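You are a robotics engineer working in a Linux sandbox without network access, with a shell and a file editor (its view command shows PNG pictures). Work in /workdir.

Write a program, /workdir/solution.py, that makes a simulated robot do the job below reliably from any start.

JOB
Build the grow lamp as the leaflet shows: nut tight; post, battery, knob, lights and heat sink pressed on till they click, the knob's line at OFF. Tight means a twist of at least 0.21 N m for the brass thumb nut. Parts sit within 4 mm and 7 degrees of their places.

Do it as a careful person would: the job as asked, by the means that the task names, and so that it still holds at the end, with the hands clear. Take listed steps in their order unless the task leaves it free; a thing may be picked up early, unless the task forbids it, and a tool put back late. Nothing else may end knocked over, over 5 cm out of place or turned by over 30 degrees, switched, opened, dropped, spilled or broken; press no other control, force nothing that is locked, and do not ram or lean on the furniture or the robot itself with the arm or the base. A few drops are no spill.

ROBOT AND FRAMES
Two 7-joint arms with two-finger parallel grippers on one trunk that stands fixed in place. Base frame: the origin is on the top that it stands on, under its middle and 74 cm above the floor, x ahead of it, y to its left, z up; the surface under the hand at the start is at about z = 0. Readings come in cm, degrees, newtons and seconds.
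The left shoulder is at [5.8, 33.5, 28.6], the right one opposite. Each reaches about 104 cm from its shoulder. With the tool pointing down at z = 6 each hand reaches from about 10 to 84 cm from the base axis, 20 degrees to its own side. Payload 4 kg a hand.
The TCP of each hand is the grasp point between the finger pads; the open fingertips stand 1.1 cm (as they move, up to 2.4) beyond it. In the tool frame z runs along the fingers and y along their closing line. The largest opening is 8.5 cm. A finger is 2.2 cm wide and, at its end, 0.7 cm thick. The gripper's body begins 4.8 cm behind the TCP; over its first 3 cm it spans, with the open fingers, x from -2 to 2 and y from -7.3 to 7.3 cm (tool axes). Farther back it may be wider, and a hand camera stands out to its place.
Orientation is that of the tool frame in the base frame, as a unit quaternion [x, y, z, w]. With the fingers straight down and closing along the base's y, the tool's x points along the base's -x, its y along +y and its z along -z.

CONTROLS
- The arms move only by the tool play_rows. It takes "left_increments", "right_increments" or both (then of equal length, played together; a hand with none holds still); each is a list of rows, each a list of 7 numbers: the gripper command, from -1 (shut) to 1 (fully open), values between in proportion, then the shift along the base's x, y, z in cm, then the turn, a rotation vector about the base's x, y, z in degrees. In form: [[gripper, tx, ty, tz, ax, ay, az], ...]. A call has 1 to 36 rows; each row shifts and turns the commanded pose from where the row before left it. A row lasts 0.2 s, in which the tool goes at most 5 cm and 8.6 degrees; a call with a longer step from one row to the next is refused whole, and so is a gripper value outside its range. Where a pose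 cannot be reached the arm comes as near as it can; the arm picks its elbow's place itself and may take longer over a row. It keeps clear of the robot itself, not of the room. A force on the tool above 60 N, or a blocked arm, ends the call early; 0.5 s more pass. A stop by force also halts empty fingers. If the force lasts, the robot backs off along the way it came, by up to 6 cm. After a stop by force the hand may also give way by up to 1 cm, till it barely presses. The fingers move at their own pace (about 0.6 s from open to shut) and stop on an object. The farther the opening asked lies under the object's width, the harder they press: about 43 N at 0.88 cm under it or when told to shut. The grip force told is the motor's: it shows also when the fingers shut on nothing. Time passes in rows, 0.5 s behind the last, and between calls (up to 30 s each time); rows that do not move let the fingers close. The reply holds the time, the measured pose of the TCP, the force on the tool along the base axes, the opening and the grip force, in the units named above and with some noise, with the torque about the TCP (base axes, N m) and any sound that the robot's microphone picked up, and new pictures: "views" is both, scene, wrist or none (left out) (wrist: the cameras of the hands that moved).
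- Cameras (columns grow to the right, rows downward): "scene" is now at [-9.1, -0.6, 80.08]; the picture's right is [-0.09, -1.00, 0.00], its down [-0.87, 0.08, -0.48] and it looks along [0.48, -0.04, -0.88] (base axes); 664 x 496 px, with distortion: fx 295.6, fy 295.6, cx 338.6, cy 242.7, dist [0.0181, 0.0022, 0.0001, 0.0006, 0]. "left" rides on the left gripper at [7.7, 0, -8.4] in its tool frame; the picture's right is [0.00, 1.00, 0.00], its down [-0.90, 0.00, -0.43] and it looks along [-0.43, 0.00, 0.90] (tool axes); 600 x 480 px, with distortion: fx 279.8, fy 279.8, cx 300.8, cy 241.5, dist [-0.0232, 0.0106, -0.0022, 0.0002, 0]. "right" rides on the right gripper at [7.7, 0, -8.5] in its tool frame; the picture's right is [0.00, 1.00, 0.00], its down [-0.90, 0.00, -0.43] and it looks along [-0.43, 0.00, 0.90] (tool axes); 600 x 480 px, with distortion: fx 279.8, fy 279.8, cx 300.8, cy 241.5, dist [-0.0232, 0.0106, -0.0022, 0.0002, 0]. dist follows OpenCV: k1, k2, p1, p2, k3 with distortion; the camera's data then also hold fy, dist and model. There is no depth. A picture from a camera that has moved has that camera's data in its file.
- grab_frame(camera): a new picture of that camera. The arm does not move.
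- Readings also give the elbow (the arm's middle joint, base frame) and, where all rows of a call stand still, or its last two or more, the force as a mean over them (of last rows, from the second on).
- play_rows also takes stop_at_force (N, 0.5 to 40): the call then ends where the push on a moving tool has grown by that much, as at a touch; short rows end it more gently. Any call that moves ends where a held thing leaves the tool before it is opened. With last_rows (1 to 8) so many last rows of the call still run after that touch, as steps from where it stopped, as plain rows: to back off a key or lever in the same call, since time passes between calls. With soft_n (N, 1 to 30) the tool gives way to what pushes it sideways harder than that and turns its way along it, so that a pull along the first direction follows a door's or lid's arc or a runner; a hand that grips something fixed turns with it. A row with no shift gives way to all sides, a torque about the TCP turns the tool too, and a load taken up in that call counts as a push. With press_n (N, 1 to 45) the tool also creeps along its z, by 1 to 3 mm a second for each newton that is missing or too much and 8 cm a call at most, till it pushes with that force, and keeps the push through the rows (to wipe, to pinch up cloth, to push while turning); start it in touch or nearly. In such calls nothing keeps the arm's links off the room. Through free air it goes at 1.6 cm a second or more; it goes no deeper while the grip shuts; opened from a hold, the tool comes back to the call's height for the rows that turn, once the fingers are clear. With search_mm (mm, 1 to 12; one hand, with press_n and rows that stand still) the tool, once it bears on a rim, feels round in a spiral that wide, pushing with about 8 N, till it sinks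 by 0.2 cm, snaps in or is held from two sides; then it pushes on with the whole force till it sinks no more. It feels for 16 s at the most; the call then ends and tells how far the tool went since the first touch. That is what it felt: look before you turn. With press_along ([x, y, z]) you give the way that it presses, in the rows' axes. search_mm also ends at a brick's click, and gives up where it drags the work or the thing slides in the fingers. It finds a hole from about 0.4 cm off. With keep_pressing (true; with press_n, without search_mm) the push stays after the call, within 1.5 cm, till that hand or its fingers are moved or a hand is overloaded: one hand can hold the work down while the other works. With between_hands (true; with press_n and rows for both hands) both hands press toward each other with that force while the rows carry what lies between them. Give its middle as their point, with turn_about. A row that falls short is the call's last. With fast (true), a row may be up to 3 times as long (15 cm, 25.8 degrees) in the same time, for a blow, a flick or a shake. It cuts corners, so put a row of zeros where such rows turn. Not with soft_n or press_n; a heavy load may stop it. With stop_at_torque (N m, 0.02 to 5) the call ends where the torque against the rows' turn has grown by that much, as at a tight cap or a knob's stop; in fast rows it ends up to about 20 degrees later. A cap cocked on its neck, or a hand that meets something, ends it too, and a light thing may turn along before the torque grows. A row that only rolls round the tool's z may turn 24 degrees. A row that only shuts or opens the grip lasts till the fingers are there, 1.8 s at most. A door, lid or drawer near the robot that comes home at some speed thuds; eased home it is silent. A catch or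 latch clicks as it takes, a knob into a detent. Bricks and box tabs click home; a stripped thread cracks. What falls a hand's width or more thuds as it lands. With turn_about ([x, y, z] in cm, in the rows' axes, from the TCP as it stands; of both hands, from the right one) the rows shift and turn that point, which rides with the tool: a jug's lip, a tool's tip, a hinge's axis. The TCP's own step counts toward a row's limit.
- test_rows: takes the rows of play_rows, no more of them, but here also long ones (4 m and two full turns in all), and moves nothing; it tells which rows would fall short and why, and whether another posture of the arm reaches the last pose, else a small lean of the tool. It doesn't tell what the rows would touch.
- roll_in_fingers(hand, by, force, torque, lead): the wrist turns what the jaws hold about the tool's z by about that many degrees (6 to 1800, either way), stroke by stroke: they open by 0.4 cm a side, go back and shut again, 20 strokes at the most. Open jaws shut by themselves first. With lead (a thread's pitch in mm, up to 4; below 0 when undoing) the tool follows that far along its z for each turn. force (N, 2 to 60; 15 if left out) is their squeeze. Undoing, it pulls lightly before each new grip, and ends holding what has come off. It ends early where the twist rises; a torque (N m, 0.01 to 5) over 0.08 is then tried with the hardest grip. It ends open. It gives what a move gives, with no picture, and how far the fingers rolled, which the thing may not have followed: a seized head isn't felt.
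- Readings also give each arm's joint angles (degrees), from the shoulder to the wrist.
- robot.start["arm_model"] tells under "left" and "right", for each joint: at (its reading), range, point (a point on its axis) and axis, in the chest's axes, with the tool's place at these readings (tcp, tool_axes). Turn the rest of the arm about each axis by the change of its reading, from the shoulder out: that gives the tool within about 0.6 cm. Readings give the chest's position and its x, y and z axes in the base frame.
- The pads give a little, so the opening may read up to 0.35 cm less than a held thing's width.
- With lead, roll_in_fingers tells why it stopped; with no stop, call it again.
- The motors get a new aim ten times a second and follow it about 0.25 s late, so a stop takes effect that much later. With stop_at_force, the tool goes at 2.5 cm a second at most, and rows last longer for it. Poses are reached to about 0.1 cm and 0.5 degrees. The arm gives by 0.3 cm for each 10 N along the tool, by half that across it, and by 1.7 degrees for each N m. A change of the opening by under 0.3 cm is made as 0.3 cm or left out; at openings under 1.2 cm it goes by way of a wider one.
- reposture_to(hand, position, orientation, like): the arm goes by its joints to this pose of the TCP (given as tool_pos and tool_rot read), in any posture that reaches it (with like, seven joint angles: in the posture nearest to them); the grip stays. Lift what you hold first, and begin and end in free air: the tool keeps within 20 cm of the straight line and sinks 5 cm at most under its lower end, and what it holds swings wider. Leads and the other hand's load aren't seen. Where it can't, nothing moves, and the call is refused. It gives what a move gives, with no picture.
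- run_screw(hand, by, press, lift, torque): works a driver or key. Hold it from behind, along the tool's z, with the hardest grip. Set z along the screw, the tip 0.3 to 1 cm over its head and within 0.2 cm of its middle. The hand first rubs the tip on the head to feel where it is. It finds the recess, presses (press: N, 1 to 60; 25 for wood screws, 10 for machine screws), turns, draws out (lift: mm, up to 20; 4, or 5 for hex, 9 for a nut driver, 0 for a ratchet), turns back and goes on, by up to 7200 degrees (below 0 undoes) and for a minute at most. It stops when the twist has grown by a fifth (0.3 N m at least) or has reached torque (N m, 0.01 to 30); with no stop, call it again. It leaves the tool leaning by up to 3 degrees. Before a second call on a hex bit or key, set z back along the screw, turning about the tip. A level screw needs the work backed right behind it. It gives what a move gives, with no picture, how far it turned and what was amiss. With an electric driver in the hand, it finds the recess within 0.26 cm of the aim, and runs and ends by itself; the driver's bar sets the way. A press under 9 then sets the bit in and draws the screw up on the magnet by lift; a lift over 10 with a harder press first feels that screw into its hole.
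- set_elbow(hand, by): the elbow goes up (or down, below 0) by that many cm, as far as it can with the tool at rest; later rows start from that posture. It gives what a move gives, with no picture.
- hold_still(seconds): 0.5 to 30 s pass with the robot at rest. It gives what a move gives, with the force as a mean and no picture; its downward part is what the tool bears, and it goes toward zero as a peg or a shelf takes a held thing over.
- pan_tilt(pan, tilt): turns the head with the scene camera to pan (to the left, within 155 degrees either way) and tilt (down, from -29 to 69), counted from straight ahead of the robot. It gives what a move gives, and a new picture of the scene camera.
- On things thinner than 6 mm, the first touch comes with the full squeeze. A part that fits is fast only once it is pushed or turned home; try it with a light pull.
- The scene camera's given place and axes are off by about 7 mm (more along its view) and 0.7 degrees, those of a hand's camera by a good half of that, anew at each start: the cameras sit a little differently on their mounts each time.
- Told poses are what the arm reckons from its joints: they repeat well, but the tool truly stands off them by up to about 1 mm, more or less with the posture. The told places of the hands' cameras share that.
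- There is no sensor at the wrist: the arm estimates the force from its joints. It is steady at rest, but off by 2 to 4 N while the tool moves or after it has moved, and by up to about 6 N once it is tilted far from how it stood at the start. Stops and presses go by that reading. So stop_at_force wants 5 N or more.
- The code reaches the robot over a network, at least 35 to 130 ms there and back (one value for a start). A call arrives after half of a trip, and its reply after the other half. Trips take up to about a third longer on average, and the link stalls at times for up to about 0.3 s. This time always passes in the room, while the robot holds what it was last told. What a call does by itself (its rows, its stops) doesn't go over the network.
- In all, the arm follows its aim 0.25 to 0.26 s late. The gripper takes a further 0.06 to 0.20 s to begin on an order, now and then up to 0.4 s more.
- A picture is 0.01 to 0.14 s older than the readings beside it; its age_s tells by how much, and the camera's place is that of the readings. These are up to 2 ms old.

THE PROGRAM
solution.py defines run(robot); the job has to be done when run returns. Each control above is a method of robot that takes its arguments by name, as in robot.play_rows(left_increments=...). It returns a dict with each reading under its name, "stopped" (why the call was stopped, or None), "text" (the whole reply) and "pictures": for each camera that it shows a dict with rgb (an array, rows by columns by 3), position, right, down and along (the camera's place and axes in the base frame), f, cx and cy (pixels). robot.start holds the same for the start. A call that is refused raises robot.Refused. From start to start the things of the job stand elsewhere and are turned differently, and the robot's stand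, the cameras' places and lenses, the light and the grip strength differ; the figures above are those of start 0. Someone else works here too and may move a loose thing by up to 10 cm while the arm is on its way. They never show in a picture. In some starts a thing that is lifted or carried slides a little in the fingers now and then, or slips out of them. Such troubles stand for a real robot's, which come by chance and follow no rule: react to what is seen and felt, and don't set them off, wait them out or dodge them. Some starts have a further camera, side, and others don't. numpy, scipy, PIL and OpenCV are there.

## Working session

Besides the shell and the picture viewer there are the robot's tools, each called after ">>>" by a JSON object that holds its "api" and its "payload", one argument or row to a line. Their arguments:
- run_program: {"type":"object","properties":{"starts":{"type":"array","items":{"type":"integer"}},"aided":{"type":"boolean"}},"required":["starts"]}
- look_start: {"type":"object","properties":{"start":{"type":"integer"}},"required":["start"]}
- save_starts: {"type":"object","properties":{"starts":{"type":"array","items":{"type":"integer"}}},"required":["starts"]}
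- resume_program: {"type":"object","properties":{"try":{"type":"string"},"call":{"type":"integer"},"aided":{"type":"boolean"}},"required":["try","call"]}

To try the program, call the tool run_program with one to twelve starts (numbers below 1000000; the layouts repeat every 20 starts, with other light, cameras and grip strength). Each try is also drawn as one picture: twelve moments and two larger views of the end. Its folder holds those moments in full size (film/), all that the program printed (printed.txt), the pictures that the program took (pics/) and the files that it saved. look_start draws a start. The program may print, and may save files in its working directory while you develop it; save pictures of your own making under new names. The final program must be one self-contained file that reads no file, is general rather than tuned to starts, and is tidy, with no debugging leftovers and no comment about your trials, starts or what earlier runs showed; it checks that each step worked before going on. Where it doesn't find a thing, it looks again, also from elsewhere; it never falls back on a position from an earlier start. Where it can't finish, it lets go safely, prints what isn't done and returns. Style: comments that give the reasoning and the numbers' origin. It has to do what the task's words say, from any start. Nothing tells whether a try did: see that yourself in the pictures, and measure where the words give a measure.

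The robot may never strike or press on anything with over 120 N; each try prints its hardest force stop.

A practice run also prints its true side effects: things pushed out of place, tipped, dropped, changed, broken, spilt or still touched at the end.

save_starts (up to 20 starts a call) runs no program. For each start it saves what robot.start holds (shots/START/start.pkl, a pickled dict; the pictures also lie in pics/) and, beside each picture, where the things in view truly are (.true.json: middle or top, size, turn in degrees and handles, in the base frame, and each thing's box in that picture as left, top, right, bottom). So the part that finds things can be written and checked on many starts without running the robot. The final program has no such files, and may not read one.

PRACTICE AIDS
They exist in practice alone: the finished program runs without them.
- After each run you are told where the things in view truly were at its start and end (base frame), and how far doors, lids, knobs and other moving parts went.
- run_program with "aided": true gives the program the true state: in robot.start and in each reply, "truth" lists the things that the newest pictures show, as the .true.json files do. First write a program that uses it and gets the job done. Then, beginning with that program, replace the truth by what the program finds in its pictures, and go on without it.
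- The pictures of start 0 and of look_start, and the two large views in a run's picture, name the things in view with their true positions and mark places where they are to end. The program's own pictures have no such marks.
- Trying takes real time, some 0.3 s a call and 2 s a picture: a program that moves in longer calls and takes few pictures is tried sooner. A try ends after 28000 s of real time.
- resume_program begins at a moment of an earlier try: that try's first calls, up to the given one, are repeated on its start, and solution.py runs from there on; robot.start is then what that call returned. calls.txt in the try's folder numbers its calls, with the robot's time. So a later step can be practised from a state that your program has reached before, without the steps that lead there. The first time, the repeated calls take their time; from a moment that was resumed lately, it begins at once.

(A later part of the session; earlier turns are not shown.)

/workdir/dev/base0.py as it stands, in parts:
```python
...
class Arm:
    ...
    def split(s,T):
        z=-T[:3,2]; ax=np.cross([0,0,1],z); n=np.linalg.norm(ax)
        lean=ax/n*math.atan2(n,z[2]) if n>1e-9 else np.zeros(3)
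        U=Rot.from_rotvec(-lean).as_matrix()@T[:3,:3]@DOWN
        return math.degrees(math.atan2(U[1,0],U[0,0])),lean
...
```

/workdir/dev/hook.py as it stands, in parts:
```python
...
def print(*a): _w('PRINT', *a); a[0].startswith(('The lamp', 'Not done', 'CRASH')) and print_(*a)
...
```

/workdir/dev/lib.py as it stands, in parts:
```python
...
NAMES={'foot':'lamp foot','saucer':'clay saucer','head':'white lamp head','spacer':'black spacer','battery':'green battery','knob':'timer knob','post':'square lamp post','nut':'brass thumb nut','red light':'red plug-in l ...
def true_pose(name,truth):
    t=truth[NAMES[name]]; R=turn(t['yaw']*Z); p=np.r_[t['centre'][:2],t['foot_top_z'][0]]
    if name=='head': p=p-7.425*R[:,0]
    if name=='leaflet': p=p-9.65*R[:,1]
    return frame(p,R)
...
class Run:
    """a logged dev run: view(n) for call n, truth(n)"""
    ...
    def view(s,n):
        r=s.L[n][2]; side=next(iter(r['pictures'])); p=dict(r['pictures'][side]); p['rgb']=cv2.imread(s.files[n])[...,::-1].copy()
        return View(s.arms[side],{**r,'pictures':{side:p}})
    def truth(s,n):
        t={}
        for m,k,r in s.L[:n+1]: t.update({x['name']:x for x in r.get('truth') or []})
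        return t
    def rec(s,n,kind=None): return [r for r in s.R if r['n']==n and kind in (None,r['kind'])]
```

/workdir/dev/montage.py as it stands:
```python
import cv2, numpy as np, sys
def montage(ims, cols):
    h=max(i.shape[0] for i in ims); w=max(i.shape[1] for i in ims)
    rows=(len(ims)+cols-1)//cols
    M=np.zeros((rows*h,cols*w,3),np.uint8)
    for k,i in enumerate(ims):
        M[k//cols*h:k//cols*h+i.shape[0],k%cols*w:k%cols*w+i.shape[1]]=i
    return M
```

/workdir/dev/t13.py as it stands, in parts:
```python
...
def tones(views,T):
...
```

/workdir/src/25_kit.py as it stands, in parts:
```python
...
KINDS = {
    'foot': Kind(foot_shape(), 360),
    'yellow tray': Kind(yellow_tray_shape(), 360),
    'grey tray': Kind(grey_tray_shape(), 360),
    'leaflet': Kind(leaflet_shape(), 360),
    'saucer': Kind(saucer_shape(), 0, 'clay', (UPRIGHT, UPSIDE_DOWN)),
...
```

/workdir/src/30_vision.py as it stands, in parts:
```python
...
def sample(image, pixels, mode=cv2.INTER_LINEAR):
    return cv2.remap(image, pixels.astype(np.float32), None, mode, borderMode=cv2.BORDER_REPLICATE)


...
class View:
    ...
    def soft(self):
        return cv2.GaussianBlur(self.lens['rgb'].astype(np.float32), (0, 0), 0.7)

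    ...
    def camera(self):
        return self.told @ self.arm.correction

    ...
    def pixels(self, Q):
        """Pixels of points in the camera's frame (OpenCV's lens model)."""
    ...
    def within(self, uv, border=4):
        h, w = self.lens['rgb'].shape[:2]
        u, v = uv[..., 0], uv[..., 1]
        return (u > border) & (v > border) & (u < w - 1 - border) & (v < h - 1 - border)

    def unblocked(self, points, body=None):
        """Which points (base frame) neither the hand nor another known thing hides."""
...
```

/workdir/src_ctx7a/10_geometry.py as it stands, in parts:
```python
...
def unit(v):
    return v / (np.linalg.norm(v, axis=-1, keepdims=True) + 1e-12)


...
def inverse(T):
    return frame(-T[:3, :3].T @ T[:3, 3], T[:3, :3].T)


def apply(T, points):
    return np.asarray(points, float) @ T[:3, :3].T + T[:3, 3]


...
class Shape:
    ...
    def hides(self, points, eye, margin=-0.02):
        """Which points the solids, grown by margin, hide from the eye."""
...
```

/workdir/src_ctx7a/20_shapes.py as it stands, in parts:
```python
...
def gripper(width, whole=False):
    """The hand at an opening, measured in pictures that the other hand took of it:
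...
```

```bash
cd /workdir; sed -n 300,600p src/80_job.py
```

```text
                cost = pose_cost(arm, T, (arm.width, arm.width + 1.6), self.obstacles())
                options += [(cost + 3 * (1 - goal[2, 2]), goal, T)] * bool(cost < np.inf)
            if any(cost < 8 for cost, _, _ in options):
                break
        if not options:
            raise Setback('there is no place to leave it')
        self.set_down(arm, step.unmarked, *min(options, key=lambda option: option[0])[1:])

    # ---- fitting a part

    def tool_for(self, arm, step, near, goal=None):
        """The tool's pose that brings the held part to the goal (its seat, if none is
        given), closest to the given one."""
        goal, held = self.scene.seat(step) if goal is None else goal, near @ arm.held.pose
        if step.period:
            goal = min((goal @ spin for spin in step.spins), key=lambda T: np.linalg.norm(offset(held, T)[3:]))
        else:
            goal = frame(goal[:3, 3], turn_onto(held[:3, 2], goal[:3, 2]) @ held[:3, :3])
        return goal @ inverse(arm.held.pose)

    def line_up(self, arm, step, T):
        """Brings the held part over its seat, by pictures that show both.  The first is
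        taken from the side, as the part may hide the seat from above."""
        hover, views = (step.entry + 0.9) * Z, []
        for _ in range(7):
            T = self.tool_for(arm, step, T)
            if not views:
                asides = [shifted(T, hover + Z + side * T[:3, 1]) for side in (3.5, -3.5, 0)]
                self.travel(arm, min(asides, key=lambda P: arm.strain(P) + 3 * (P is asides[2])
                                     + way_clear(hand_at(P, arm.width), self.obstacles(), Z, 1)))
            else:
                arm.move([shifted(T, hover + 0.5 * Z)] * (len(views) == 1) + [shifted(T, hover)], 1.5)
            views.append(arm.look())
            self.follow_held(arm, views[-2:])
            if not self.follow(step.on, views):
                self.locate('foot', arm)
                views = []
                continue
            T = self.tool_for(arm, step, T)
            if len(views) > 1 and not apart(views[-1].tool @ arm.held.pose, shifted(T, hover) @ arm.held.pose,
                                            0.05 + 0.05 * len(views), 1.5):
                return T
        raise Setback(f'it does not come over its seat on the {step.on}')

    def bear_down(self, arm, force):
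        """Presses down till the tool sinks no more."""
        for _ in range(4):
            z = arm.pose[2, 3]
            arm.press(force)
            if z - arm.pose[2, 3] < 0.25 or arm.reply['stopped']:
                break
        self.feel(arm)

    def touch_down(self, arm, force):
        """The same from free air, where a slanting tool may feel up to 6 N already."""
        self.bear_down(arm, force + np.clip(arm.upward_force - 1, 0, 5))

    def insert(self, arm, step, T):
        """Lowers the part into its seat with a light push."""
        for _ in range(2):
            T = self.line_up(arm, step, T)
            arm.move([shifted(T, (step.entry + 0.15) * Z)], 1.0, stop_at_force=15)
            self.touch_down(arm, 8)
            if arm.pose[2, 3] - T[2, 3] > step.lodged and not self.clicked():
                arm.press(12, search_mm=3)
                arm.yield_to_sides()
                self.bear_down(arm, 10)
            height = arm.pose[2, 3] - T[2, 3]
            if height < step.lodged or self.clicked():
                if height > step.proud + 0.25 and not step.clicks:
                    self.bear_down(arm, 16)
                return
            arm.move([arm.pose, shifted(arm.pose, (step.entry + 1) * Z)], 1.0)
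        raise Setback('it does not go in')

    def clicked(self):
        return sum(arm.clicks for arm in self.arms) > self.clicks_before

    def press_home(self, arm, forces):
        for force in forces:
            if not self.clicked():
                arm.press(force)

    def poke(self, name):
        """Presses a part home with the shut fingertips, which can't slide on it as a grip does."""
        body = self.scene.things[name]
        top = apply(body.pose, (0, 0, body.shape.corners[:, 2].max()))
        arm, T = plan_poke(sorted(self.arms, key=lambda arm: arm in self.parked), top + 0.2 * Z, self.obstacles(name))
        self.pokes += 1
        if arm is None:
            raise Setback('no finger reaches it')
        arm.opening = 0
        self.travel(arm, shifted(T, 2.5 * Z))
        arm.move([shifted(T, 0.4 * Z)], 1.0, stop_at_force=12)
        self.touch_down(arm, 10)
        self.press_home(arm, (22, 32, 40, 45))
        for _ in range(2):      # the force is read up to 4 N high, and a tight fit takes 45: add 5 N at a time
            if not self.clicked():
                arm.shove(5 * GIVE)
        arm.move([arm.pose, shifted(arm.pose, STANDOFF * Z)], 3.0)

    def tighten(self, arm):
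        """Spins the nut down its 1.25 mm thread, six turns in all.  Asks for 0.35 N m, well
        over the 0.21 that count as tight, and well under the 0.6 at which the pads slip."""
        arm.held = None
        for torque in (0.35,) * 4 + (0.27,):
            z = arm.pose[2, 3]
            stopped = arm.take(self.robot.roll_in_fingers(
                hand=arm.side, by=1080, force=15, torque=torque, lead=1.25))['stopped']
            if stopped or arm.pose[2, 3] > z + 0.1:
                break
        arm.order, arm.opening = arm.pose, arm.width
        return 'twist' in (stopped or '')

    def release(self, arm, step):
        """Lets go of a part in its seat, and makes it fast if the grip can.  Gives whether it is."""
        name, width = step.part, arm.held_width
        if step.clicks and slant(arm.pose) < 25:
            # Above some 30 N a part slides in the fingers; on the post they bear on its collar.
            self.press_home(arm, (18, 28, 38, 45) if width < 1.5 else (18, 28))
        self.feel(arm)
        self.scene.put(name, Body(arm.held.shape, self.tool_for(arm, step, arm.pose) @ arm.held.pose))
        fast = self.tighten(arm) if name == 'nut' else self.clicked() or not step.clicks
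        self.let_go(arm, width + 1.3)
        return fast

    def inspect(self, step):
        """Checks in pictures that a part sits in its seat; if it isn't there, finds it."""
        arm = next(arm for arm in self.arms if arm not in self.parked)
        for look in range(3):
            views = self.look_round(self.scene.seat(step)[:3, 3], arm) if look else [arm.look()]
            there, seen = self.follow(step.on, views), self.follow(step.part, views)
            if seen and self.scene.seated(step.part, 0.35):
                return
            if look and (there or seen):
                break
            if look == 1:       # the lamp has been moved, and the part may have gone with it
                self.locate('foot', arm)
                self.scene.put(step.part, Body(KINDS[step.part].shape, self.scene.seat(step)))
        if not seen:
            self.locate(step.part)
        raise Setback('it does not sit in its seat')

    def turn_in_seat(self, step):
        """Takes a part again without lifting it, to tighten the nut or to set the knob."""
        part = self.scene.things[step.part]
        goals = [self.scene.seat(step) @ spin for spin in step.spins]
        plan = plan_move(self.arms, step, part, goals, self.obstacles(step.part), self.failed, (0,))
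        if not plan:
            raise Setback('no grip reaches it')
        if not self.grip(plan):
            return False
        if step.period:
            arm = plan.arm
            arm.move([frame(arm.order[:3, 3], self.tool_for(arm, step, arm.order)[:3, :3])], stop_at_torque=0.5)
        return self.release(plan.arm, step)

    def mount(self, step):
        """One try at a step.  Gives True when the part is in its seat and fast."""
        name = step.part
        if name not in self.scene.things:
            self.locate(name)
        in_seat = self.scene.seated(name, step.lodged)
        if not in_seat or not (name == 'nut' or self.clicked() or step.clicks and self.pokes < 2):
            self.clicks_before, self.pokes = sum(arm.clicks for arm in self.arms), 0
            plan, direct = self.choose(step)
            if not self.grip(plan):
                return False
            arm = plan.arm
            arm.move([shifted(arm.order, 1.0 * Z)], 1.0)
            self.follow_held(arm, [arm.look()])
            if not direct:
                self.set_down(arm, plan.step, plan.goal, plan.goal @ plan.grasp)
                self.detours += 1
                return False
            self.insert(arm, step, plan.goal @ plan.grasp)
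            fast = self.release(arm, step)
        elif name == 'nut' or name == 'knob' and self.clicked():
            fast = self.turn_in_seat(step)
        else:
            fast = False
        if step.clicks and not self.clicked():
            self.poke(name)
        self.inspect(step)
        if not (fast or self.clicked()):
            raise Setback('it is not fast')
        if name == 'knob' and abs(self.scene.misfit(name)[3]) > 4.5:
            raise Setback('its line is not at OFF')
        return True

    def recover(self, step):
        """After a setback: nothing in the hands, and the part's place known."""
        for arm in self.arms:
            if arm.held and arm.width > arm.held_width - 0.5:
                self.put_away(arm, step)
            elif arm.held:
                self.scene.put(step.part, Body(arm.held.shape, arm.pose @ arm.held.pose))
                arm.held, self.fell = None, True
                arm.move([arm.pose, shifted(arm.pose, 3 * Z)])
                arm.opening = OPEN
                self.locate(step.part)

    def complete(self, step):
        """Tries a step till it is done."""
        self.failed, self.pokes, self.detours, self.fell = [], 0, 0, False
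        self.clicks_before, losses = sum(arm.clicks for arm in self.arms), 0
        for _ in range(12):
            self.grips = []
            try:
                self.recover(step)
                if self.mount(step):
                    return self.scene.built.append(step.part)
            except (Setback, self.robot.Refused) as setback:
                print(f'{step.part}: {setback}')
                self.failed += self.grips
                losses += isinstance(setback, Lost)
                if losses > 1:
                    break
        raise Setback(f'the {step.part} could not be put on')

    def check_saucer(self):
        """The saucer only lies in its ring, with 0.2 cm of play: what fell may have knocked it out."""
        step = STEP_OF['saucer']
        views = self.look_round(self.scene.seat(step)[:3, 3])
        self.follow('foot', views)
        self.scene.built.remove('saucer')
        if self.follow('saucer', views) and self.scene.seated('saucer', 0.25) and self.scene.misfit('saucer')[0] < 0.3:
            self.scene.built.append('saucer')
        else:
            self.complete(step)

    def build(self):
        self.survey()
        for step in STEPS:
            self.complete(step)
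            if self.fell and step.part != 'saucer':
                self.check_saucer()

    def finish(self):
        """Leaves both hands empty and clear of the work."""
        for arm in sorted(self.arms, key=lambda arm: not arm.held):
            try:
                if arm.held:
                    self.give_up(arm)
                self.park(arm)
            except (Setback, self.robot.Refused) as trouble:
                print(f'The {arm.side} arm is not parked: {trouble}.')

    def give_up(self, arm):
        """Lets go of a part for good: at a free place, or else on whatever is under it."""
        try:
            self.put_away(arm, next(step for step in STEPS if KINDS[step.part].shape is arm.held.shape))
        except (Setback, self.robot.Refused):
            if arm.width > arm.held_width - 0.5:
                depth = min(lowest(mover) for mover in movers(arm, arm.order))
                arm.move([shifted(arm.order, -depth * Z)], 0.5, stop_at_force=7)
            self.let_go(arm, arm.width + 1.6)


def run(robot):
    builder = Builder(robot)
    try:
        builder.build()
    except (Setback, robot.Refused) as trouble:
        print(f'Stopped: {trouble}.')
    builder.finish()
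    missing = [step.part for step in STEPS if step.part not in builder.scene.built]
    print('Not done: ' + ', '.join(missing) if missing else 'The lamp is built.')
```

```bash
cd /workdir; cat dev/lib.py dev/t15.py dev/t16.py dev/t9.py; cat dev/hook.py; cat dev/drop.py; cat mk.sh
```

```text
import sys, glob, pickle, os
sys.path.insert(0,'/workdir/dev')
from montage import montage
for _f in sorted(glob.glob('/workdir/src/*.py')): exec(compile(open(_f).read(),_f,'exec'))
np.set_printoptions(precision=2,suppress=True,linewidth=160)
class FakeArm0:
    def __init__(s,side,x=np.zeros(6)):
        s.side=side
        a=np.radians(25.45)
        s.told_mount=frame([7.638,-0.027,-8.542],turn([-.03,0,.06])@np.c_[[0,1,0],[-np.cos(a),0,-np.sin(a)],[-np.sin(a),0,np.cos(a)]])
        s.mount=s.told_mount@frame(x[:3],turn(x[3:]))
def overlay(view,bodies,scale=3,box=None,gam=1.,pad=15):
    pts=[]
    for b in bodies:
        i=view.shown(b)
        if not len(i): continue
        T=inverse(view.camera)@view.place(b); Q=apply(T,b.shape.edges[0][i]); pts.append(view.pixels(Q))
    pts=np.vstack(pts) if pts else np.array([[0,0],[599,479.]])
    if box is None: box=np.r_[np.maximum(pts.min(0)-pad,0),np.minimum(pts.max(0)+pad,[600,480])].astype(int)
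    im=(255*(view.lens["rgb"][box[1]:box[3],box[0]:box[2],::-1]/255)**gam).astype(np.uint8)
    if scale>20: scale=scale/max(im.shape[:2])
    im=cv2.resize(im,None,fx=scale,fy=scale,interpolation=cv2.INTER_CUBIC)
    for p in (pts-box[:2]+.5)*scale-.5: cv2.circle(im,tuple((p*8).round().astype(int)),8,(255,0,255),-1,cv2.LINE_AA,3)
    return im[::-1,::-1].copy()
def dimfit(build,p0,poses,viewsets,sig,reaches=(3,2,2,1.5,1.2,1.2,1,1),free=None,in_hand=False,psig=.1):
    """fit dimensions (dict) and poses (one per view set)"""
    p=dict(p0); names=free or list(p); poses=list(poses); start=list(poses)
    for reach in reaches:
        sh=build(**p); dP=[]
        for n in names:
            s2=build(**{**p,n:p[n]+1e-6}); dP.append((s2.edges[0]-sh.edges[0])/1e-6 if len(s2.edges[0])==len(sh.edges[0]) else (sh.edges[0]-build(**{**p,n:p[n]-1e-6}).edges[0])/1e-6)
        m=len(names); N=m+6*len(poses); pr=np.r_[np.full(m,1/psig**2),np.tile(1/np.maximum(sig,1e-4)**2,len(poses))]
        H=np.diag(pr); b=-pr*np.r_[[p[n]-p0[n] for n in names],np.concatenate([np.r_[a[:3,3]-s[:3,3],turn_of(a[:3,:3]@s[:3,:3].T)] for a,s in zip(poses,start)])]
        for k,views in enumerate(viewsets):
            body=Body(sh,poses[k],in_hand)
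            for v in views:
                i=v.shown(body)
                if not len(i): continue
                g,Q,r=v.pull(body,i,reach); R=(inverse(v.camera)@v.place(body))[:3,:3]
                J=np.zeros((len(r),N)); J[:,m+6*k:m+6*k+6]=pose_rows(v,body,g,Q)
                for j,d in enumerate(dP): J[:,j]=(g*(d[i]@R.T)).sum(1)
                H+=J.T@J; b+=J.T@r
        x=np.linalg.solve(H,b)
        for j,n in enumerate(names): p[n]+=x[j]
        poses=[nudged(T,x[m+6*k:m+6*k+6]) for k,T in enumerate(poses)]
    sd=np.sqrt(np.diag(np.linalg.inv(H)))
    print(' '.join(f'{n}={p[n]:.3f}({sd[j]*1000:.0f})' for j,n in enumerate(names)))
    sh=build(**p); bodies=[Body(sh,T,in_hand) for T in poses]
    for b,vs in zip(bodies,viewsets): print('  pose',b.pose[:3,3],turn_of(b.pose[:3,:3]),'score %.2f'%agreement(b,vs,[v.shown(b) for v in vs]))
    return p,bodies

class FakeArm(FakeArm0):
    def __init__(s,side,x=np.zeros(6)):
        FakeArm0.__init__(s,side); s.correction=frame(x[:3],turn(x[3:])); s.__dict__.pop('mount',None); s.held=None
FakeArm0.__init__=(lambda f:lambda s,side:(setattr(s,'side',side),setattr(s,'told_mount',frame([7.638,-0.027,-8.542],turn([-.03,0,.06])@np.c_[[0,1,0],[-np.cos(np.radians(25.45)),0,-np.sin(np.radians(25.45))],[-np.sin(np.radians(25.45)),0,np.cos(np.radians(25.45))]])))and None)(None)
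FakeArm.mount=property(lambda s:s.told_mount@s.correction)
def survey_log(k):
    L=pickle.load(open(sorted(glob.glob(f'/workdir/runs/01[12]_start{k}/log.pkl'))[-1],'rb'))
    arms={s:FakeArm(s) for s in ('right','left')}
    views=[View(arms['right' if i<7 else 'left'],r) for i,r in enumerate(L[1:])]
    for s,a in arms.items():
        Ms=[inverse(frame(r[s+'_tool_pos'],Rotation.from_quat(r[s+'_tool_rot']).as_matrix()))@told_camera(r['pictures'][s]) for r in L if s in r['pictures']]
        a.told_mount=nudged(Ms[0],np.mean([offset(Ms[0],M) for M in Ms],0))
    truth={}
    for r in L: truth.update({t['name']:t for t in r['truth']})
    return L,arms,views,truth
NAMES={'foot':'lamp foot','saucer':'clay saucer','head':'white lamp head','spacer':'black spacer','battery':'green battery','knob':'timer knob','post':'square lamp post','nut':'brass thumb nut','red light':'red plug-in light','blue light':'blue plug-in light','white light':'white plug-in light','heat sink':'black heat sink','leaflet':'grow lamp leaflet','yellow tray':'yellow lamp tray','grey tray':'grey lamp tray'}
def true_pose(name,truth):
    t=truth[NAMES[name]]; R=turn(t['yaw']*Z); p=np.r_[t['centre'][:2],t['foot_top_z'][0]]
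    if name=='head': p=p-7.425*R[:,0]
    if name=='leaflet': p=p-9.65*R[:,1]
    return frame(p,R)
import json
def pic_view(run,i,width,corr):
    """the i-th picture after the start's of a run, without log.pkl"""
    fs=[f for f in sorted(glob.glob(f'/workdir/runs/{run}/pics/*.png')) if '/000_' not in f]; f=fs[i]; side='left' if 'left' in f else 'right'
    p=json.load(open(f[:-3]+'json')); p['rgb']=cv2.imread(f)[...,::-1].copy()
    return View(FakeArm(side,np.array(corr,float)),{'pictures':{side:p},side+'_width':width})
class Run:
    """a logged dev run: view(n) for call n, truth(n)"""
    def __init__(s,name):
        s.d=f'/workdir/runs/{name}'; s.L=pickle.load(open(s.d+'/log.pkl','rb')); s.R=pickle.load(open(s.d+'/rec.pkl','rb'))
        fs=[f for f in sorted(glob.glob(s.d+'/pics/*.png')) if '/000_' not in f]
        ns=[n for n,(m,k,r) in enumerate(s.L) if n and r.get('pictures')]
        s.files=dict(zip(ns,fs)); s.arms={}
        for side in ('right','left'):
            a=FakeArm(side); rs=[r for r in s.R if r['side']==side]
            if rs: a.correction=rs[-1]['corr']; a.told_mount=rs[-1]['mount']
            s.arms[side]=a
    def view(s,n):
        r=s.L[n][2]; side=next(iter(r['pictures'])); p=dict(r['pictures'][side]); p['rgb']=cv2.imread(s.files[n])[...,::-1].copy()
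        return View(s.arms[side],{**r,'pictures':{side:p}})
    def truth(s,n):
        t={}
        for m,k,r in s.L[:n+1]: t.update({x['name']:x for x in r.get('truth') or []})
        return t
    def rec(s,n,kind=None): return [r for r in s.R if r['n']==n and kind in (None,r['kind'])]
from lib import *
S=[(k,s) for k in range(1000,1100) for s in ('left','right')]
I=np.array([cv2.imread(f'../shots/{k}/pics/000_{s}.png')[...,::-1] for k,s in S])
m=np.percentile(I[::2].max(3),90,axis=0)<95; m[:330]=0; m=cv2.erode(m.astype(np.uint8),np.ones((9,9)))>0
rows=[]
for im in I:
    f=im.astype(np.float32); c=f[m].mean(0); l=np.log(c)
    hp=(f-cv2.GaussianBlur(f,(0,0),1.5))[m]; noise=1.48*np.median(np.abs(hp[:,1]))
    g=f.mean(2); a=np.abs(cv2.Sobel(cv2.GaussianBlur(g,(0,0),.7),-1,1,0)); b=np.abs(cv2.Sobel(cv2.GaussianBlur(g,(0,0),2.5),-1,1,0)); k=b>np.percentile(b,99)
    rows.append([l[0]-l[1],l[2]-l[1],l.mean(),noise,np.percentile(a[k],90)/np.percentile(b[k],90),np.percentile(g,.5),np.median(g)])
rows=np.array(rows); print(m.sum())
for n,c in zip('r/g b/g bright noise sharp black median'.split(),rows.T): print(n,np.percentile(c,[0,1,5,25,50,75,95,99,100]))
z=(rows-np.median(rows,0))/(1.48*np.median(np.abs(rows-np.median(rows,0)),0))
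bad=np.argsort(-np.abs(z[:,:5]).max(1))[:18]
for i in bad: print(S[i],rows[i])
cv2.imwrite('../view/a.png',np.vstack([np.hstack([cv2.resize(I[i][::-1,::-1,::-1],(260,208),interpolation=cv2.INTER_AREA) for i in bad[j:j+6]]) for j in (0,6,12)]))
from lib import *
def hand_mask(v):
    h,w=480,600; vv,u=np.mgrid[6:h:12,6:w:12].reshape(2,-1)
    rays=np.c_[(u-v.lens['cx'])/v.lens['f'],(vv-v.lens['cy'])/v.lens['fy'],np.ones(len(u))]; T=v.arm.mount
    k=gripper(v.width).hides(apply(T,30*rays),T[:3,3],-0.3); return vv[k],u[k]
def tone(c): l=np.log(c); return np.array([l[0]-l[1],l[2]-l[1],l.mean()])
for run in sorted(glob.glob('/workdir/runs/02[01]*'))[:99]:
    R=Run(run.split('/')[-1]); ns=sorted(R.files)[:14]; tr=R.truth(ns[-1]); F=true_pose('foot',tr); out=[]
    P=KINDS['foot'].shape.spots[0]
    for side in ('right','left'):
        vs=[v for v in map(R.view,ns) if v.arm.side==side]
        H=np.array([tone(np.median(v.soft[hand_mask(v)],0)) for v in vs])
        D=np.array([tone(np.median(sample(v.soft,v.pixels(apply(inverse(v.camera)@F,P))[None])[0],0)) for v in vs[:4]])
        out.append(f"hand {H.mean(0)} sd {H.std(0)} deck {D.mean(0)} sd {D.std(0)}")
    print(run[-2:],' | '.join(out).replace('[ ','[').replace('  ',' ').replace('0.','.'))
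"""offline survey with the real Builder.find on a logged run: t9.py RUN"""
from lib import *
import time
def offline(name,verbose=True,only=None):
    if name.isdigit(): L,arms,views,truth=survey_log(int(name))
    else:
        r=Run(name); ns=sorted(r.files)[:14]; views=[r.view(n) for n in ns]; truth=r.truth(ns[-1]); arms=r.arms
    b=Builder.__new__(Builder); b.scene=Scene(); b.arms=list(arms.values())
    for a in b.arms: a.held=None
    if name.isdigit():
        F=search(KINDS['foot'],views[:4]+views[7:11],b.scene.ground('foot',MIDDLE,26))
        for a in b.arms: calibrate(a,F[0],[v for v in views if v.arm is a])
    for n in NAMES:
        if NAMES[n] in truth and n not in (only or ()): b.scene.put(n,Body(KINDS[n].shape,true_pose(n,truth)))
    return b,views,truth
if __name__=='__main__':
    n=sys.argv[2].replace('_',' ')
    b,views,truth=offline(sys.argv[1],only=[n]); print(truth[NAMES[n]]['centre'],truth[NAMES[n]]['tilt'])
    b.note_blockers(views)
    for rests in (None,[ON_SIDE]):
        t=time.time(); F=search(KINDS[n],views,b.scene.ground(n,middle_of(b.scene.things[TRAY_OF[n]]),24),rests)
        print(f'{time.time()-t:.0f}s',[(middle_of(f).round(1).tolist(),f.pose[:3,2].round(1).tolist(),round(f.score,2)) for f in F[:4]])
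    near=best_views(np.array(truth[NAMES[n]]['centre']),views)
    cv2.imwrite('view/a.png',np.hstack([cv2.resize(overlay(v,F[:1],300),(300,300)) for v in near]))


# ==== development hook (not part of the final program)
import pickle as _pk, time as _tm, traceback as _tb
np.set_printoptions(precision=2, suppress=True, linewidth=220)
_REPLAY = False; _F = [None]; _LOG = []; _NAME = {id(k.shape): n for n, k in KINDS.items()}; _ST = {'t': 0, 'truth': {}, 'n': 0, 'stamp': {}}
_TN = {'foot':'lamp foot','saucer':'clay saucer','head':'white lamp head','spacer':'black spacer','battery':'green battery','knob':'timer knob','post':'square lamp post','nut':'brass thumb nut','red light':'red plug-in light','blue light':'blue plug-in light','white light':'white plug-in light','heat sink':'black heat sink','leaflet':'grow lamp leaflet','yellow tray':'yellow lamp tray','grey tray':'grey lamp tray'}
def _w(*a):
    if _F[0]: print_(f"[{_ST['n']} {_ST['t']:.0f}]", *a, file=_F[0], flush=True)
def _tr(n):
    t = _ST['truth'].get(_TN[n])
    return f"T{t['centre']} y{t['yaw']:.0f} t{t['tilt']}" + ('' if _ST['stamp'][_TN[n]] == _ST['n'] else '(old)') if t else ''
def _bd(b, T=None):
    T = b.pose if T is None else T
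    return f"{apply(T, b.shape.middle)} y{heading(T[:3,0]):.1f} t{angle_between(T[:3,2], Z):.1f} s{b.score:.2f}"
import fcntl as _fc, weakref as _wr, resource as _rs, ctypes as _ct
_LK = []; _VS = _wr.WeakSet()
def _lock(views):
    _VS.update(views)
    while not _LK and len(views) > 5 and not _REPLAY:
        for i in (0, 1):
            f = open(f'/tmp/devlock{i}', 'w')
            try: _fc.flock(f, _fc.LOCK_EX | _fc.LOCK_NB); _LK.append(f); return
            except OSError: f.close()
        import select; select.select([], [], [], 1.0)
def _unlock():
    if _LK:
        for v in _VS:
            for a in ('soft', 'slopes', 'level', 'open_pixels'): v.__dict__.pop(a, None)
        _ct.CDLL('libc.so.6').malloc_trim(0); _LK.pop().close()
_search = search
def search(kind, views, *a): _lock(views); return _search(kind, views, *a)
class _Proxy:
    def __init__(s, r): s.r = r; s.start = r.start; s.Refused = r.Refused; _LOG.append(('start', {}, s.pack(r.start)))
    def pack(s, rep):
        rep = dict(rep); rep['pictures'] = {k: {**p, 'rgb': None} for k, p in (rep.get('pictures') or {}).items()}
        return rep
    def __getattr__(s, m):
        def f(**k):
            if _ST['n'] > 750: raise RuntimeError('too long')
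            _unlock(); rep = getattr(s.r, m)(**k); _ST['n'] += 1; _ST['t'] = rep.get('time_s', 0)
            if not _REPLAY: _LOG.append((m, k, s.pack(rep)))
            for t in rep.get('truth') or []: _ST['truth'][t['name']] = t; _ST['stamp'][t['name']] = _ST['n']
            x = [l for l in rep['text'].split('\n') if not l.startswith(('stops so far', 'left_', 'right_', 'chest', 'head pan', 'time_s', 'left joints', 'right joints'))]
            side = k.get('hand') or ('left' if 'left_increments' in k else 'right')
            o = {a: b for a, b in k.items() if a in ('press_n', 'search_mm', 'torque')}
            if x or o or m != 'play_rows': _w('   ', m[:4], side[0], o, ' | '.join(x)[:260], rep[side + '_tool_pos'], 'F', rep[side + '_contact_force'], 'w', rep[side + '_width'])
            return rep
        return f
def _wrap(owner, name, after):
    get = (lambda: globals()[name]) if owner is None else (lambda: getattr(owner, name)); f = get()
    def g(*a, **k):
        try: r = f(*a, **k)
        except Setback as e:
            if not hasattr(e, 'told'): e.told = 1; _w('!! SETBACK in', name, e)
            raise
        after(r, *a, **k); return r
    globals().__setitem__(name, g) if owner is None else setattr(owner, name, g)
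_wrap(None, 'search', lambda r, kind, views, *a: _w('search', _NAME[id(kind.shape)], len(views), ' | '.join(_bd(b) for b in r[:2]), _tr(_NAME[id(kind.shape)])))
_wrap(None, 'calibrate', lambda r, arm, *a: _w('calib', arm.side, f'{r:.2f}', offset(np.eye(4), arm.correction)))
_last = [None]; _REC = []
def _rec(kind, name, body, view, **k):
    t = _ST['truth'].get(_TN[name]); fresh = t and _ST['stamp'][_TN[name]] == _ST['n']
    _REC.append(dict(kind=kind, name=name, n=_ST['n'], side=view.arm.side, pose=view.place(body), middle=apply(view.place(body), body.shape.middle), score=body.score, tool=view.tool, corr=view.arm.correction.copy(), mount=view.arm.told_mount.copy(), truth=t if fresh else None, **k))
_wrap(None, 'appraise', lambda r, *a: _last.__setitem__(0, r))
_wrap(None, 'refit', lambda r, *a: _last.__setitem__(0, r))
_wrap(Builder, 'inspect', lambda r, s, st: _w('  misfit', np.array(s.scene.misfit(st.part))))
_wrap(Builder, 'follow', lambda r, s, name, views: (r and _last.__setitem__(0, s.scene.things[name])) or _rec('follow', name, _last[0], views[-1], ok=r, views=len(views)) or _w('  follow', name, len(views), 'ok' if r else 'FAIL', _bd(_last[0]), _tr(name)))
_wrap(Builder, 'follow_held', lambda r, s, arm, v: _rec('held', _NAME[id(arm.held.shape)], arm.held, v[-1]) or _w('  held', _bd(arm.held, v[-1].place(arm.held)), 'tool', apply(arm.held.pose, arm.held.shape.middle), _tr(_NAME[id(arm.held.shape)])))
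_wrap(Builder, 'choose', lambda r, s, st: _w('== PLAN', st.part, r[0].arm.side, 'direct' if r[1] else 'DETOUR', f'cost {r[0].cost:.1f} slant {slant(s.scene.things[st.part].pose@r[0].grasp):.0f} open {r[0].opening:.1f}'))
_wrap(Builder, 'line_up', lambda r, s, arm, st, T: _w('  lined', r[:3, 3]))
_wrap(Builder, 'mount', lambda r, s, st: _w('DONE' if r else 'again', st.part, _tr(st.part), f'cpu {_tm.process_time():.0f} mb {_rs.getrusage(0).ru_maxrss >> 10}'))
_wrap(Arm, 'move', lambda r, arm, path, *a, **k: r or _w('  MOVE ENDED', path[-1][:3, 3], arm.pose[:3, 3], arm.joints))
_wrap(Builder, 'check_saucer', lambda r, s: _w('again: saucer checked', np.array(s.scene.misfit('saucer')), _tr('saucer')))
for _n in ('grip', 'insert', 'poke', 'route', 'locate', 'inspect', 'set_down', 'put_away', 'survey'): _wrap(Builder, _n, lambda *a, **k: None)
_run = run
print_ = print
def print(*a): _w('PRINT', *a); a[0].startswith(('The lamp', 'Not done', 'CRASH')) and print_(*a)
def run(robot):
    _F[0] = open('log.txt', 'w')
    try: _run(_Proxy(robot))
    except Exception: _w(_tb.format_exc()); print('CRASH', _tb.format_exc()[-120:])
    finally:
        if not _REPLAY: _pk.dump(_LOG, open('log.pkl', 'wb')); _pk.dump(_REC, open('rec.pkl', 'wb'))

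# ==== fault injection (development only): drops a few parts in mid-carry
_move = Arm.move; _DROP = {}
def _dropping(arm, path, step=4.5, **k):
    if not _DROP:
        rng = np.random.default_rng(int(abs(sum(arm.robot.start['left_joint angles'])) * 10 + arm.robot.start['pictures']['left']['rgb'].sum() % 1000))
        _DROP.update({STEPS[i].part: rng.uniform(0.25, 0.95) for i in rng.choice(11, 3, replace=False)}); _DROP['x'] = 0; _w('DROPS', _DROP)
    name = arm.held and _NAME[id(arm.held.shape)]
    if name in _DROP and step == 3.0 and len(path) > 8 and arm.opening == 0:
        i = int(_DROP.pop(name) * (len(path) - 4))
        _move(arm, path[:i + 1], step); arm.opening = min(arm.width + 2, OPEN); _move(arm, path[i + 1:i + 3], step); arm.fingers(0)
        _w('INJECTED again', name, arm.pose[:3, 3]); arm.trail = []
        return False
    return _move(arm, path, step, **k)
Arm.move = _dropping
#!/bin/sh
cd /workdir; if [ "$1" = final ]; then cat src/*.py > solution.py; else cat src/*.py dev/hook.py $1 > solution.py; fi; python3 -m py_compile solution.py
```

```bash
cd /workdir
cd dev; cat t12.py; ls ../runs/021_start36/pics | head -20; python3 - <<'E'
import cv2,numpy as np,glob
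fs=sorted(glob.glob('/workdir/runs/021_start36/pics/*.png'))
ims=[cv2.resize(cv2.imread(f),(330,264)) for f in [fs[0],fs[1],fs[2],fs[4],fs[11],fs[14],fs[15],fs[16]]]
cv2.imwrite('/workdir/view/a.png',np.vstack([np.hstack(ims[:4]),np.hstack(ims[4:])]))
E
```

```text
"""t12.py RUN n n n ... : the raw pictures of calls side by side"""
from lib import *
R=Run(sys.argv[1]); ns=[min(R.files,key=lambda k:abs(k-int(a))) for a in sys.argv[2:]]; print(ns)
ims=[cv2.resize(cv2.imread(R.files[n])[::-1,::-1],(450,360),interpolation=cv2.INTER_AREA) for n in ns]
ims+=[0*ims[0]]*(-len(ims)%min(3,len(ims)))
cv2.imwrite('/workdir/view/a.png',np.vstack([np.hstack(ims[i:i+3]) for i in range(0,len(ims),3)]))
000_left.json
000_left.png
000_right.json
000_right.png
000_scene.json
000_scene.png
000_side.json
000_side.png
008_right.json
008_right.png
011_right.json
011_right.png
013_right.json
013_right.png
016_right.json
016_right.png
019_right.json
019_right.png
021_right.json
021_right.png
```

View /workdir/view/a.png

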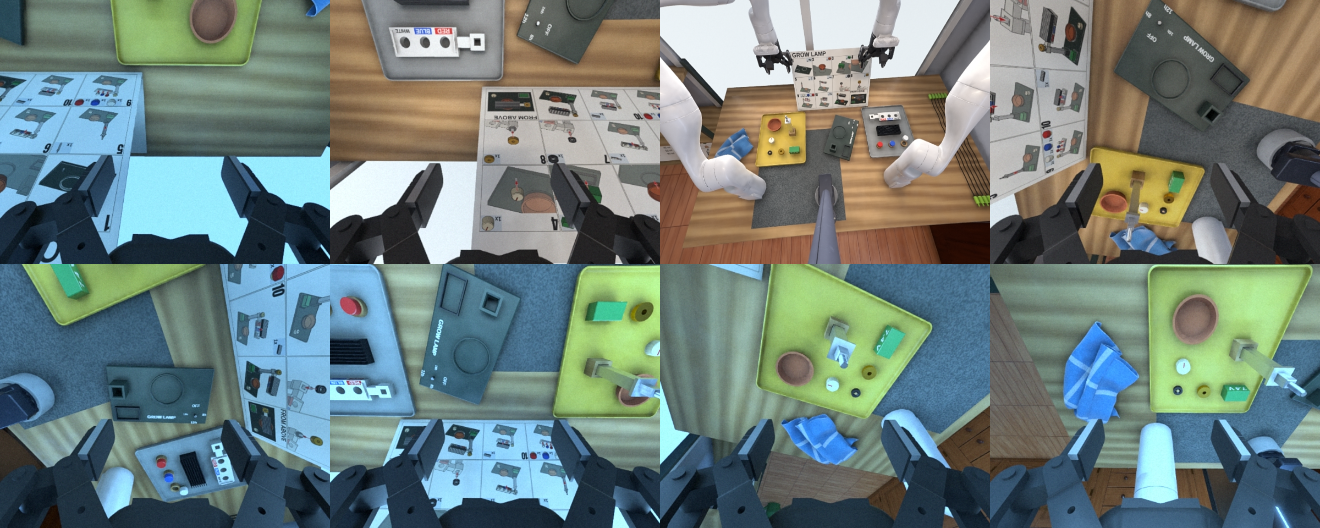

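```bash
cd /workdir/dev; cat > t17.py <<'E'
from lib import *
def tone(c): l=np.log(c); return np.array([l[0]-l[1],l[2]-l[1],l.mean()])
R=Run('021_start36'); ns=sorted(R.files)[:14]; tr=R.truth(ns[-1])
for name in ('foot','yellow tray','grey tray','leaflet','head','saucer','battery'):
    F=true_pose(name,tr); P,N,C=KINDS[name].shape.spots
    for col in sorted(set(C)):
      out=[]
      for side in ('right','left'):
        px=[];rad=[]
        for v in map(R.view,ns):
            if v.arm.side!=side: continue
            k=(C==col)&((unit(v.camera[:3,3]-apply(F,P))*(N@F[:3,:3].T)).sum(1)>.3); W=apply(F,P[k]); 
            if not len(W): continue
            uv=v.pixels(apply(inverse(v.camera),W)); ok=v.within(uv)&v.unblocked(W)
            if ok.any(): px+=list(sample(v.soft,uv[None])[0][ok]); rad+=list(np.linalg.norm(uv-[300,240],axis=1)[ok])
        px=np.array(px); rad=np.array(rad)
        out.append(np.median(px,0) if len(px) else np.full(3,np.nan))
        if name in('foot','leaflet') and col!='wood' and side=='left':
            for a,b in ((0,100),(100,200),(200,400)):
                k=(rad>a)&(rad<=b)
                if k.any(): print('     r',a,k.sum(),tone(np.median(px[k],0)))
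      print(name,col,out[0],out[1],'ratio',out[1]/out[0])
E
python3 t17.py
```

```text
     r 0 26 [-0.52  0.17  4.43]
     r 100 29 [-0.5   0.18  4.52]
     r 200 3 [-0.44  0.16  4.77]
foot olive [73.46 84.16 79.86] [ 58.8   98.44 116.58] ratio [0.8  1.17 1.46]
yellow tray wood [111.8   80.06  44.98] [88.31 96.51 69.33] ratio [0.79 1.21 1.54]
yellow tray yellow [208.78 185.04  85.21] [160.19 204.14 119.98] ratio [0.77 1.1  1.41]
grey tray grey [146.91 150.76 154.19] [112.07 169.16 208.88] ratio [0.76 1.12 1.35]
grey tray wood [99.24 81.25 61.91] [67.09 84.32 82.92] ratio [0.68 1.04 1.34]
     r 0 6 [-0.36  0.19  5.18]
     r 100 17 [-0.33  0.19  5.12]
     r 200 14 [-0.36  0.19  5.19]
leaflet paper [169.4  168.63 167.24] [130.9  188.16 226.71] ratio [0.77 1.12 1.36]
leaflet wood [130.31 106.88  77.46] [102.49 123.29 119.57] ratio [0.79 1.15 1.54]
head label [142.33 164.86 232.73] [ 95.71 167.52 244.25] ratio [0.67 1.02 1.05]
head line [221.34 127.38 127.44] [145.44 126.64 153.32] ratio [0.66 0.99 1.2 ]
head white [238.9  243.99 246.85] [180.29 254.13 254.42] ratio [0.75 1.04 1.03]
saucer clay [139.82  97.25  74.65] [114.58  98.75  91.34] ratio [0.82 1.02 1.22]
battery green [ 83.92 172.   106.25] [ 65.26 198.68 153.29] ratio [0.78 1.16 1.44]
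```

```bash
cd /workdir/dev; cat > t18.py <<'E'
"""tones of materials per camera over all logged surveys"""
from lib import *
from t9 import offline
def tone(c): l=np.log(c); return np.array([l[0]-l[1],l[2]-l[1],l.mean()])
def hand_mask(v):
    h,w=480,600; vv,u=np.mgrid[6:h:12,6:w:12].reshape(2,-1)
    rays=np.c_[(u-v.lens['cx'])/v.lens['f'],(vv-v.lens['cy'])/v.lens['fy'],np.ones(len(u))]; T=v.arm.mount
    k=gripper(v.width).hides(apply(T,30*rays),T[:3,3],-0.3); return vv[k],u[k]
rows={}
runs=[os.path.basename(d) for d in sorted(glob.glob('/workdir/runs/01[5-9]*')+glob.glob('/workdir/runs/02*')) if os.path.exists(d+'/rec.pkl')]
seen=set()
for run in runs[::-1]:
    k=run.split('start')[1]
    if k in seen: continue
    try: R=Run(run); ns=sorted(R.files)[:14]; tr=R.truth(ns[-1]); views=[R.view(n) for n in ns]; true_pose('foot',tr)
    except Exception as e: print(run,e); continue
    seen.add(k)
    for side in ('right','left'):
        vs=[v for v in views if v.arm.side==side]; d={}
        d['hand']=np.median([np.median(v.soft[hand_mask(v)],0) for v in vs],0)
        for name,col in (('foot','olive'),('yellow tray','yellow'),('grey tray','grey'),('leaflet','paper'),('head','white'),('saucer','clay'),('battery','green'),('leaflet','wood')):
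            if NAMES[name] not in tr: continue
            F=true_pose(name,tr); P,N,C=KINDS[name].shape.spots; px=[]
            for v in vs:
                kk=(C==col)&((unit(v.camera[:3,3]-apply(F,P))*(N@F[:3,:3].T)).sum(1)>.3); W=apply(F,P[kk])
                if not len(W): continue
                uv=v.pixels(apply(inverse(v.camera),W)); ok=v.within(uv)&v.unblocked(W)
                if ok.any(): px+=list(sample(v.soft,uv[None])[0][ok])
            if len(px)>5: d[col]=np.median(px,0)
        rows[(int(k),side)]=d
pickle.dump(rows,open('/tmp/tones.pkl','wb'))
E
python3 t18.py; python3 - <<'E'
import pickle,numpy as np
np.set_printoptions(precision=3,suppress=True,linewidth=160)
rows=pickle.load(open('/tmp/tones.pkl','rb')); print(len(rows))
def tone(c): l=np.log(c); return np.array([l[0]-l[1],l[2]-l[1],l.mean()])
for c in ('hand','olive','yellow','grey','paper','white','clay','green','wood'):
    K=[k for k,d in rows.items() if c in d and k!=(36,'left')]
    A=np.array([tone(rows[k][c]) for k in K]); D=np.array([tone(rows[k]['olive']) for k in K]); H=np.array([tone(rows[k]['hand']) for k in K])
    print(c,len(K),'mean',A.mean(0),'sd',A.std(0),'| -deck',(A-D).std(0),'| -hand',(A-H).std(0),'| -both',(A-(H+D)/2).std(0),'range',A[:,2].min().round(2),A[:,2].max().round(2))
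E
```

```text
68
hand 67 mean [0.026 0.036 3.837] sd [0.033 0.032 0.107] | -deck [0.022 0.021 0.068] | -hand [0. 0. 0.] | -both [0.011 0.011 0.034] range 3.48 4.06
olive 67 mean [-0.095 -0.051  4.413] sd [0.035 0.025 0.109] | -deck [0. 0. 0.] | -hand [0.022 0.021 0.068] | -both [0.011 0.011 0.034] range 4.11 4.66
yellow 67 mean [ 0.155 -0.786  4.986] sd [0.028 0.031 0.086] | -deck [0.017 0.022 0.064] | -hand [0.014 0.027 0.044] | -both [0.011 0.022 0.043] range 4.7 5.15
grey 67 mean [-0.01   0.014  5.009] sd [0.029 0.023 0.084] | -deck [0.016 0.011 0.062] | -hand [0.015 0.021 0.051] | -both [0.011 0.013 0.045] range 4.74 5.2
paper 67 mean [ 0.039 -0.027  5.113] sd [0.03  0.024 0.1  ] | -deck [0.019 0.015 0.087] | -hand [0.02  0.023 0.077] | -both [0.016 0.016 0.075] range 4.75 5.3
white 59 mean [0.002 0.001 5.473] sd [0.023 0.018 0.061] | -deck [0.021 0.015 0.07 ] | -hand [0.018 0.023 0.057] | -both [0.016 0.017 0.054] range 5.3 5.54
clay 64 mean [ 0.552 -0.304  4.539] sd [0.058 0.03  0.102] | -deck [0.046 0.014 0.091] | -hand [0.049 0.021 0.062] | -both [0.046 0.014 0.07 ] range 4.23 4.84
green 67 mean [-0.699 -0.483  4.759] sd [0.042 0.025 0.093] | -deck [0.028 0.018 0.065] | -hand [0.033 0.026 0.04 ] | -both [0.028 0.02  0.042] range 4.47 4.96
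wood 67 mean [ 0.221 -0.276  4.682] sd [0.031 0.033 0.097] | -deck [0.021 0.026 0.078] | -hand [0.018 0.03  0.072] | -both [0.016 0.026 0.067] range 4.42 4.88
```

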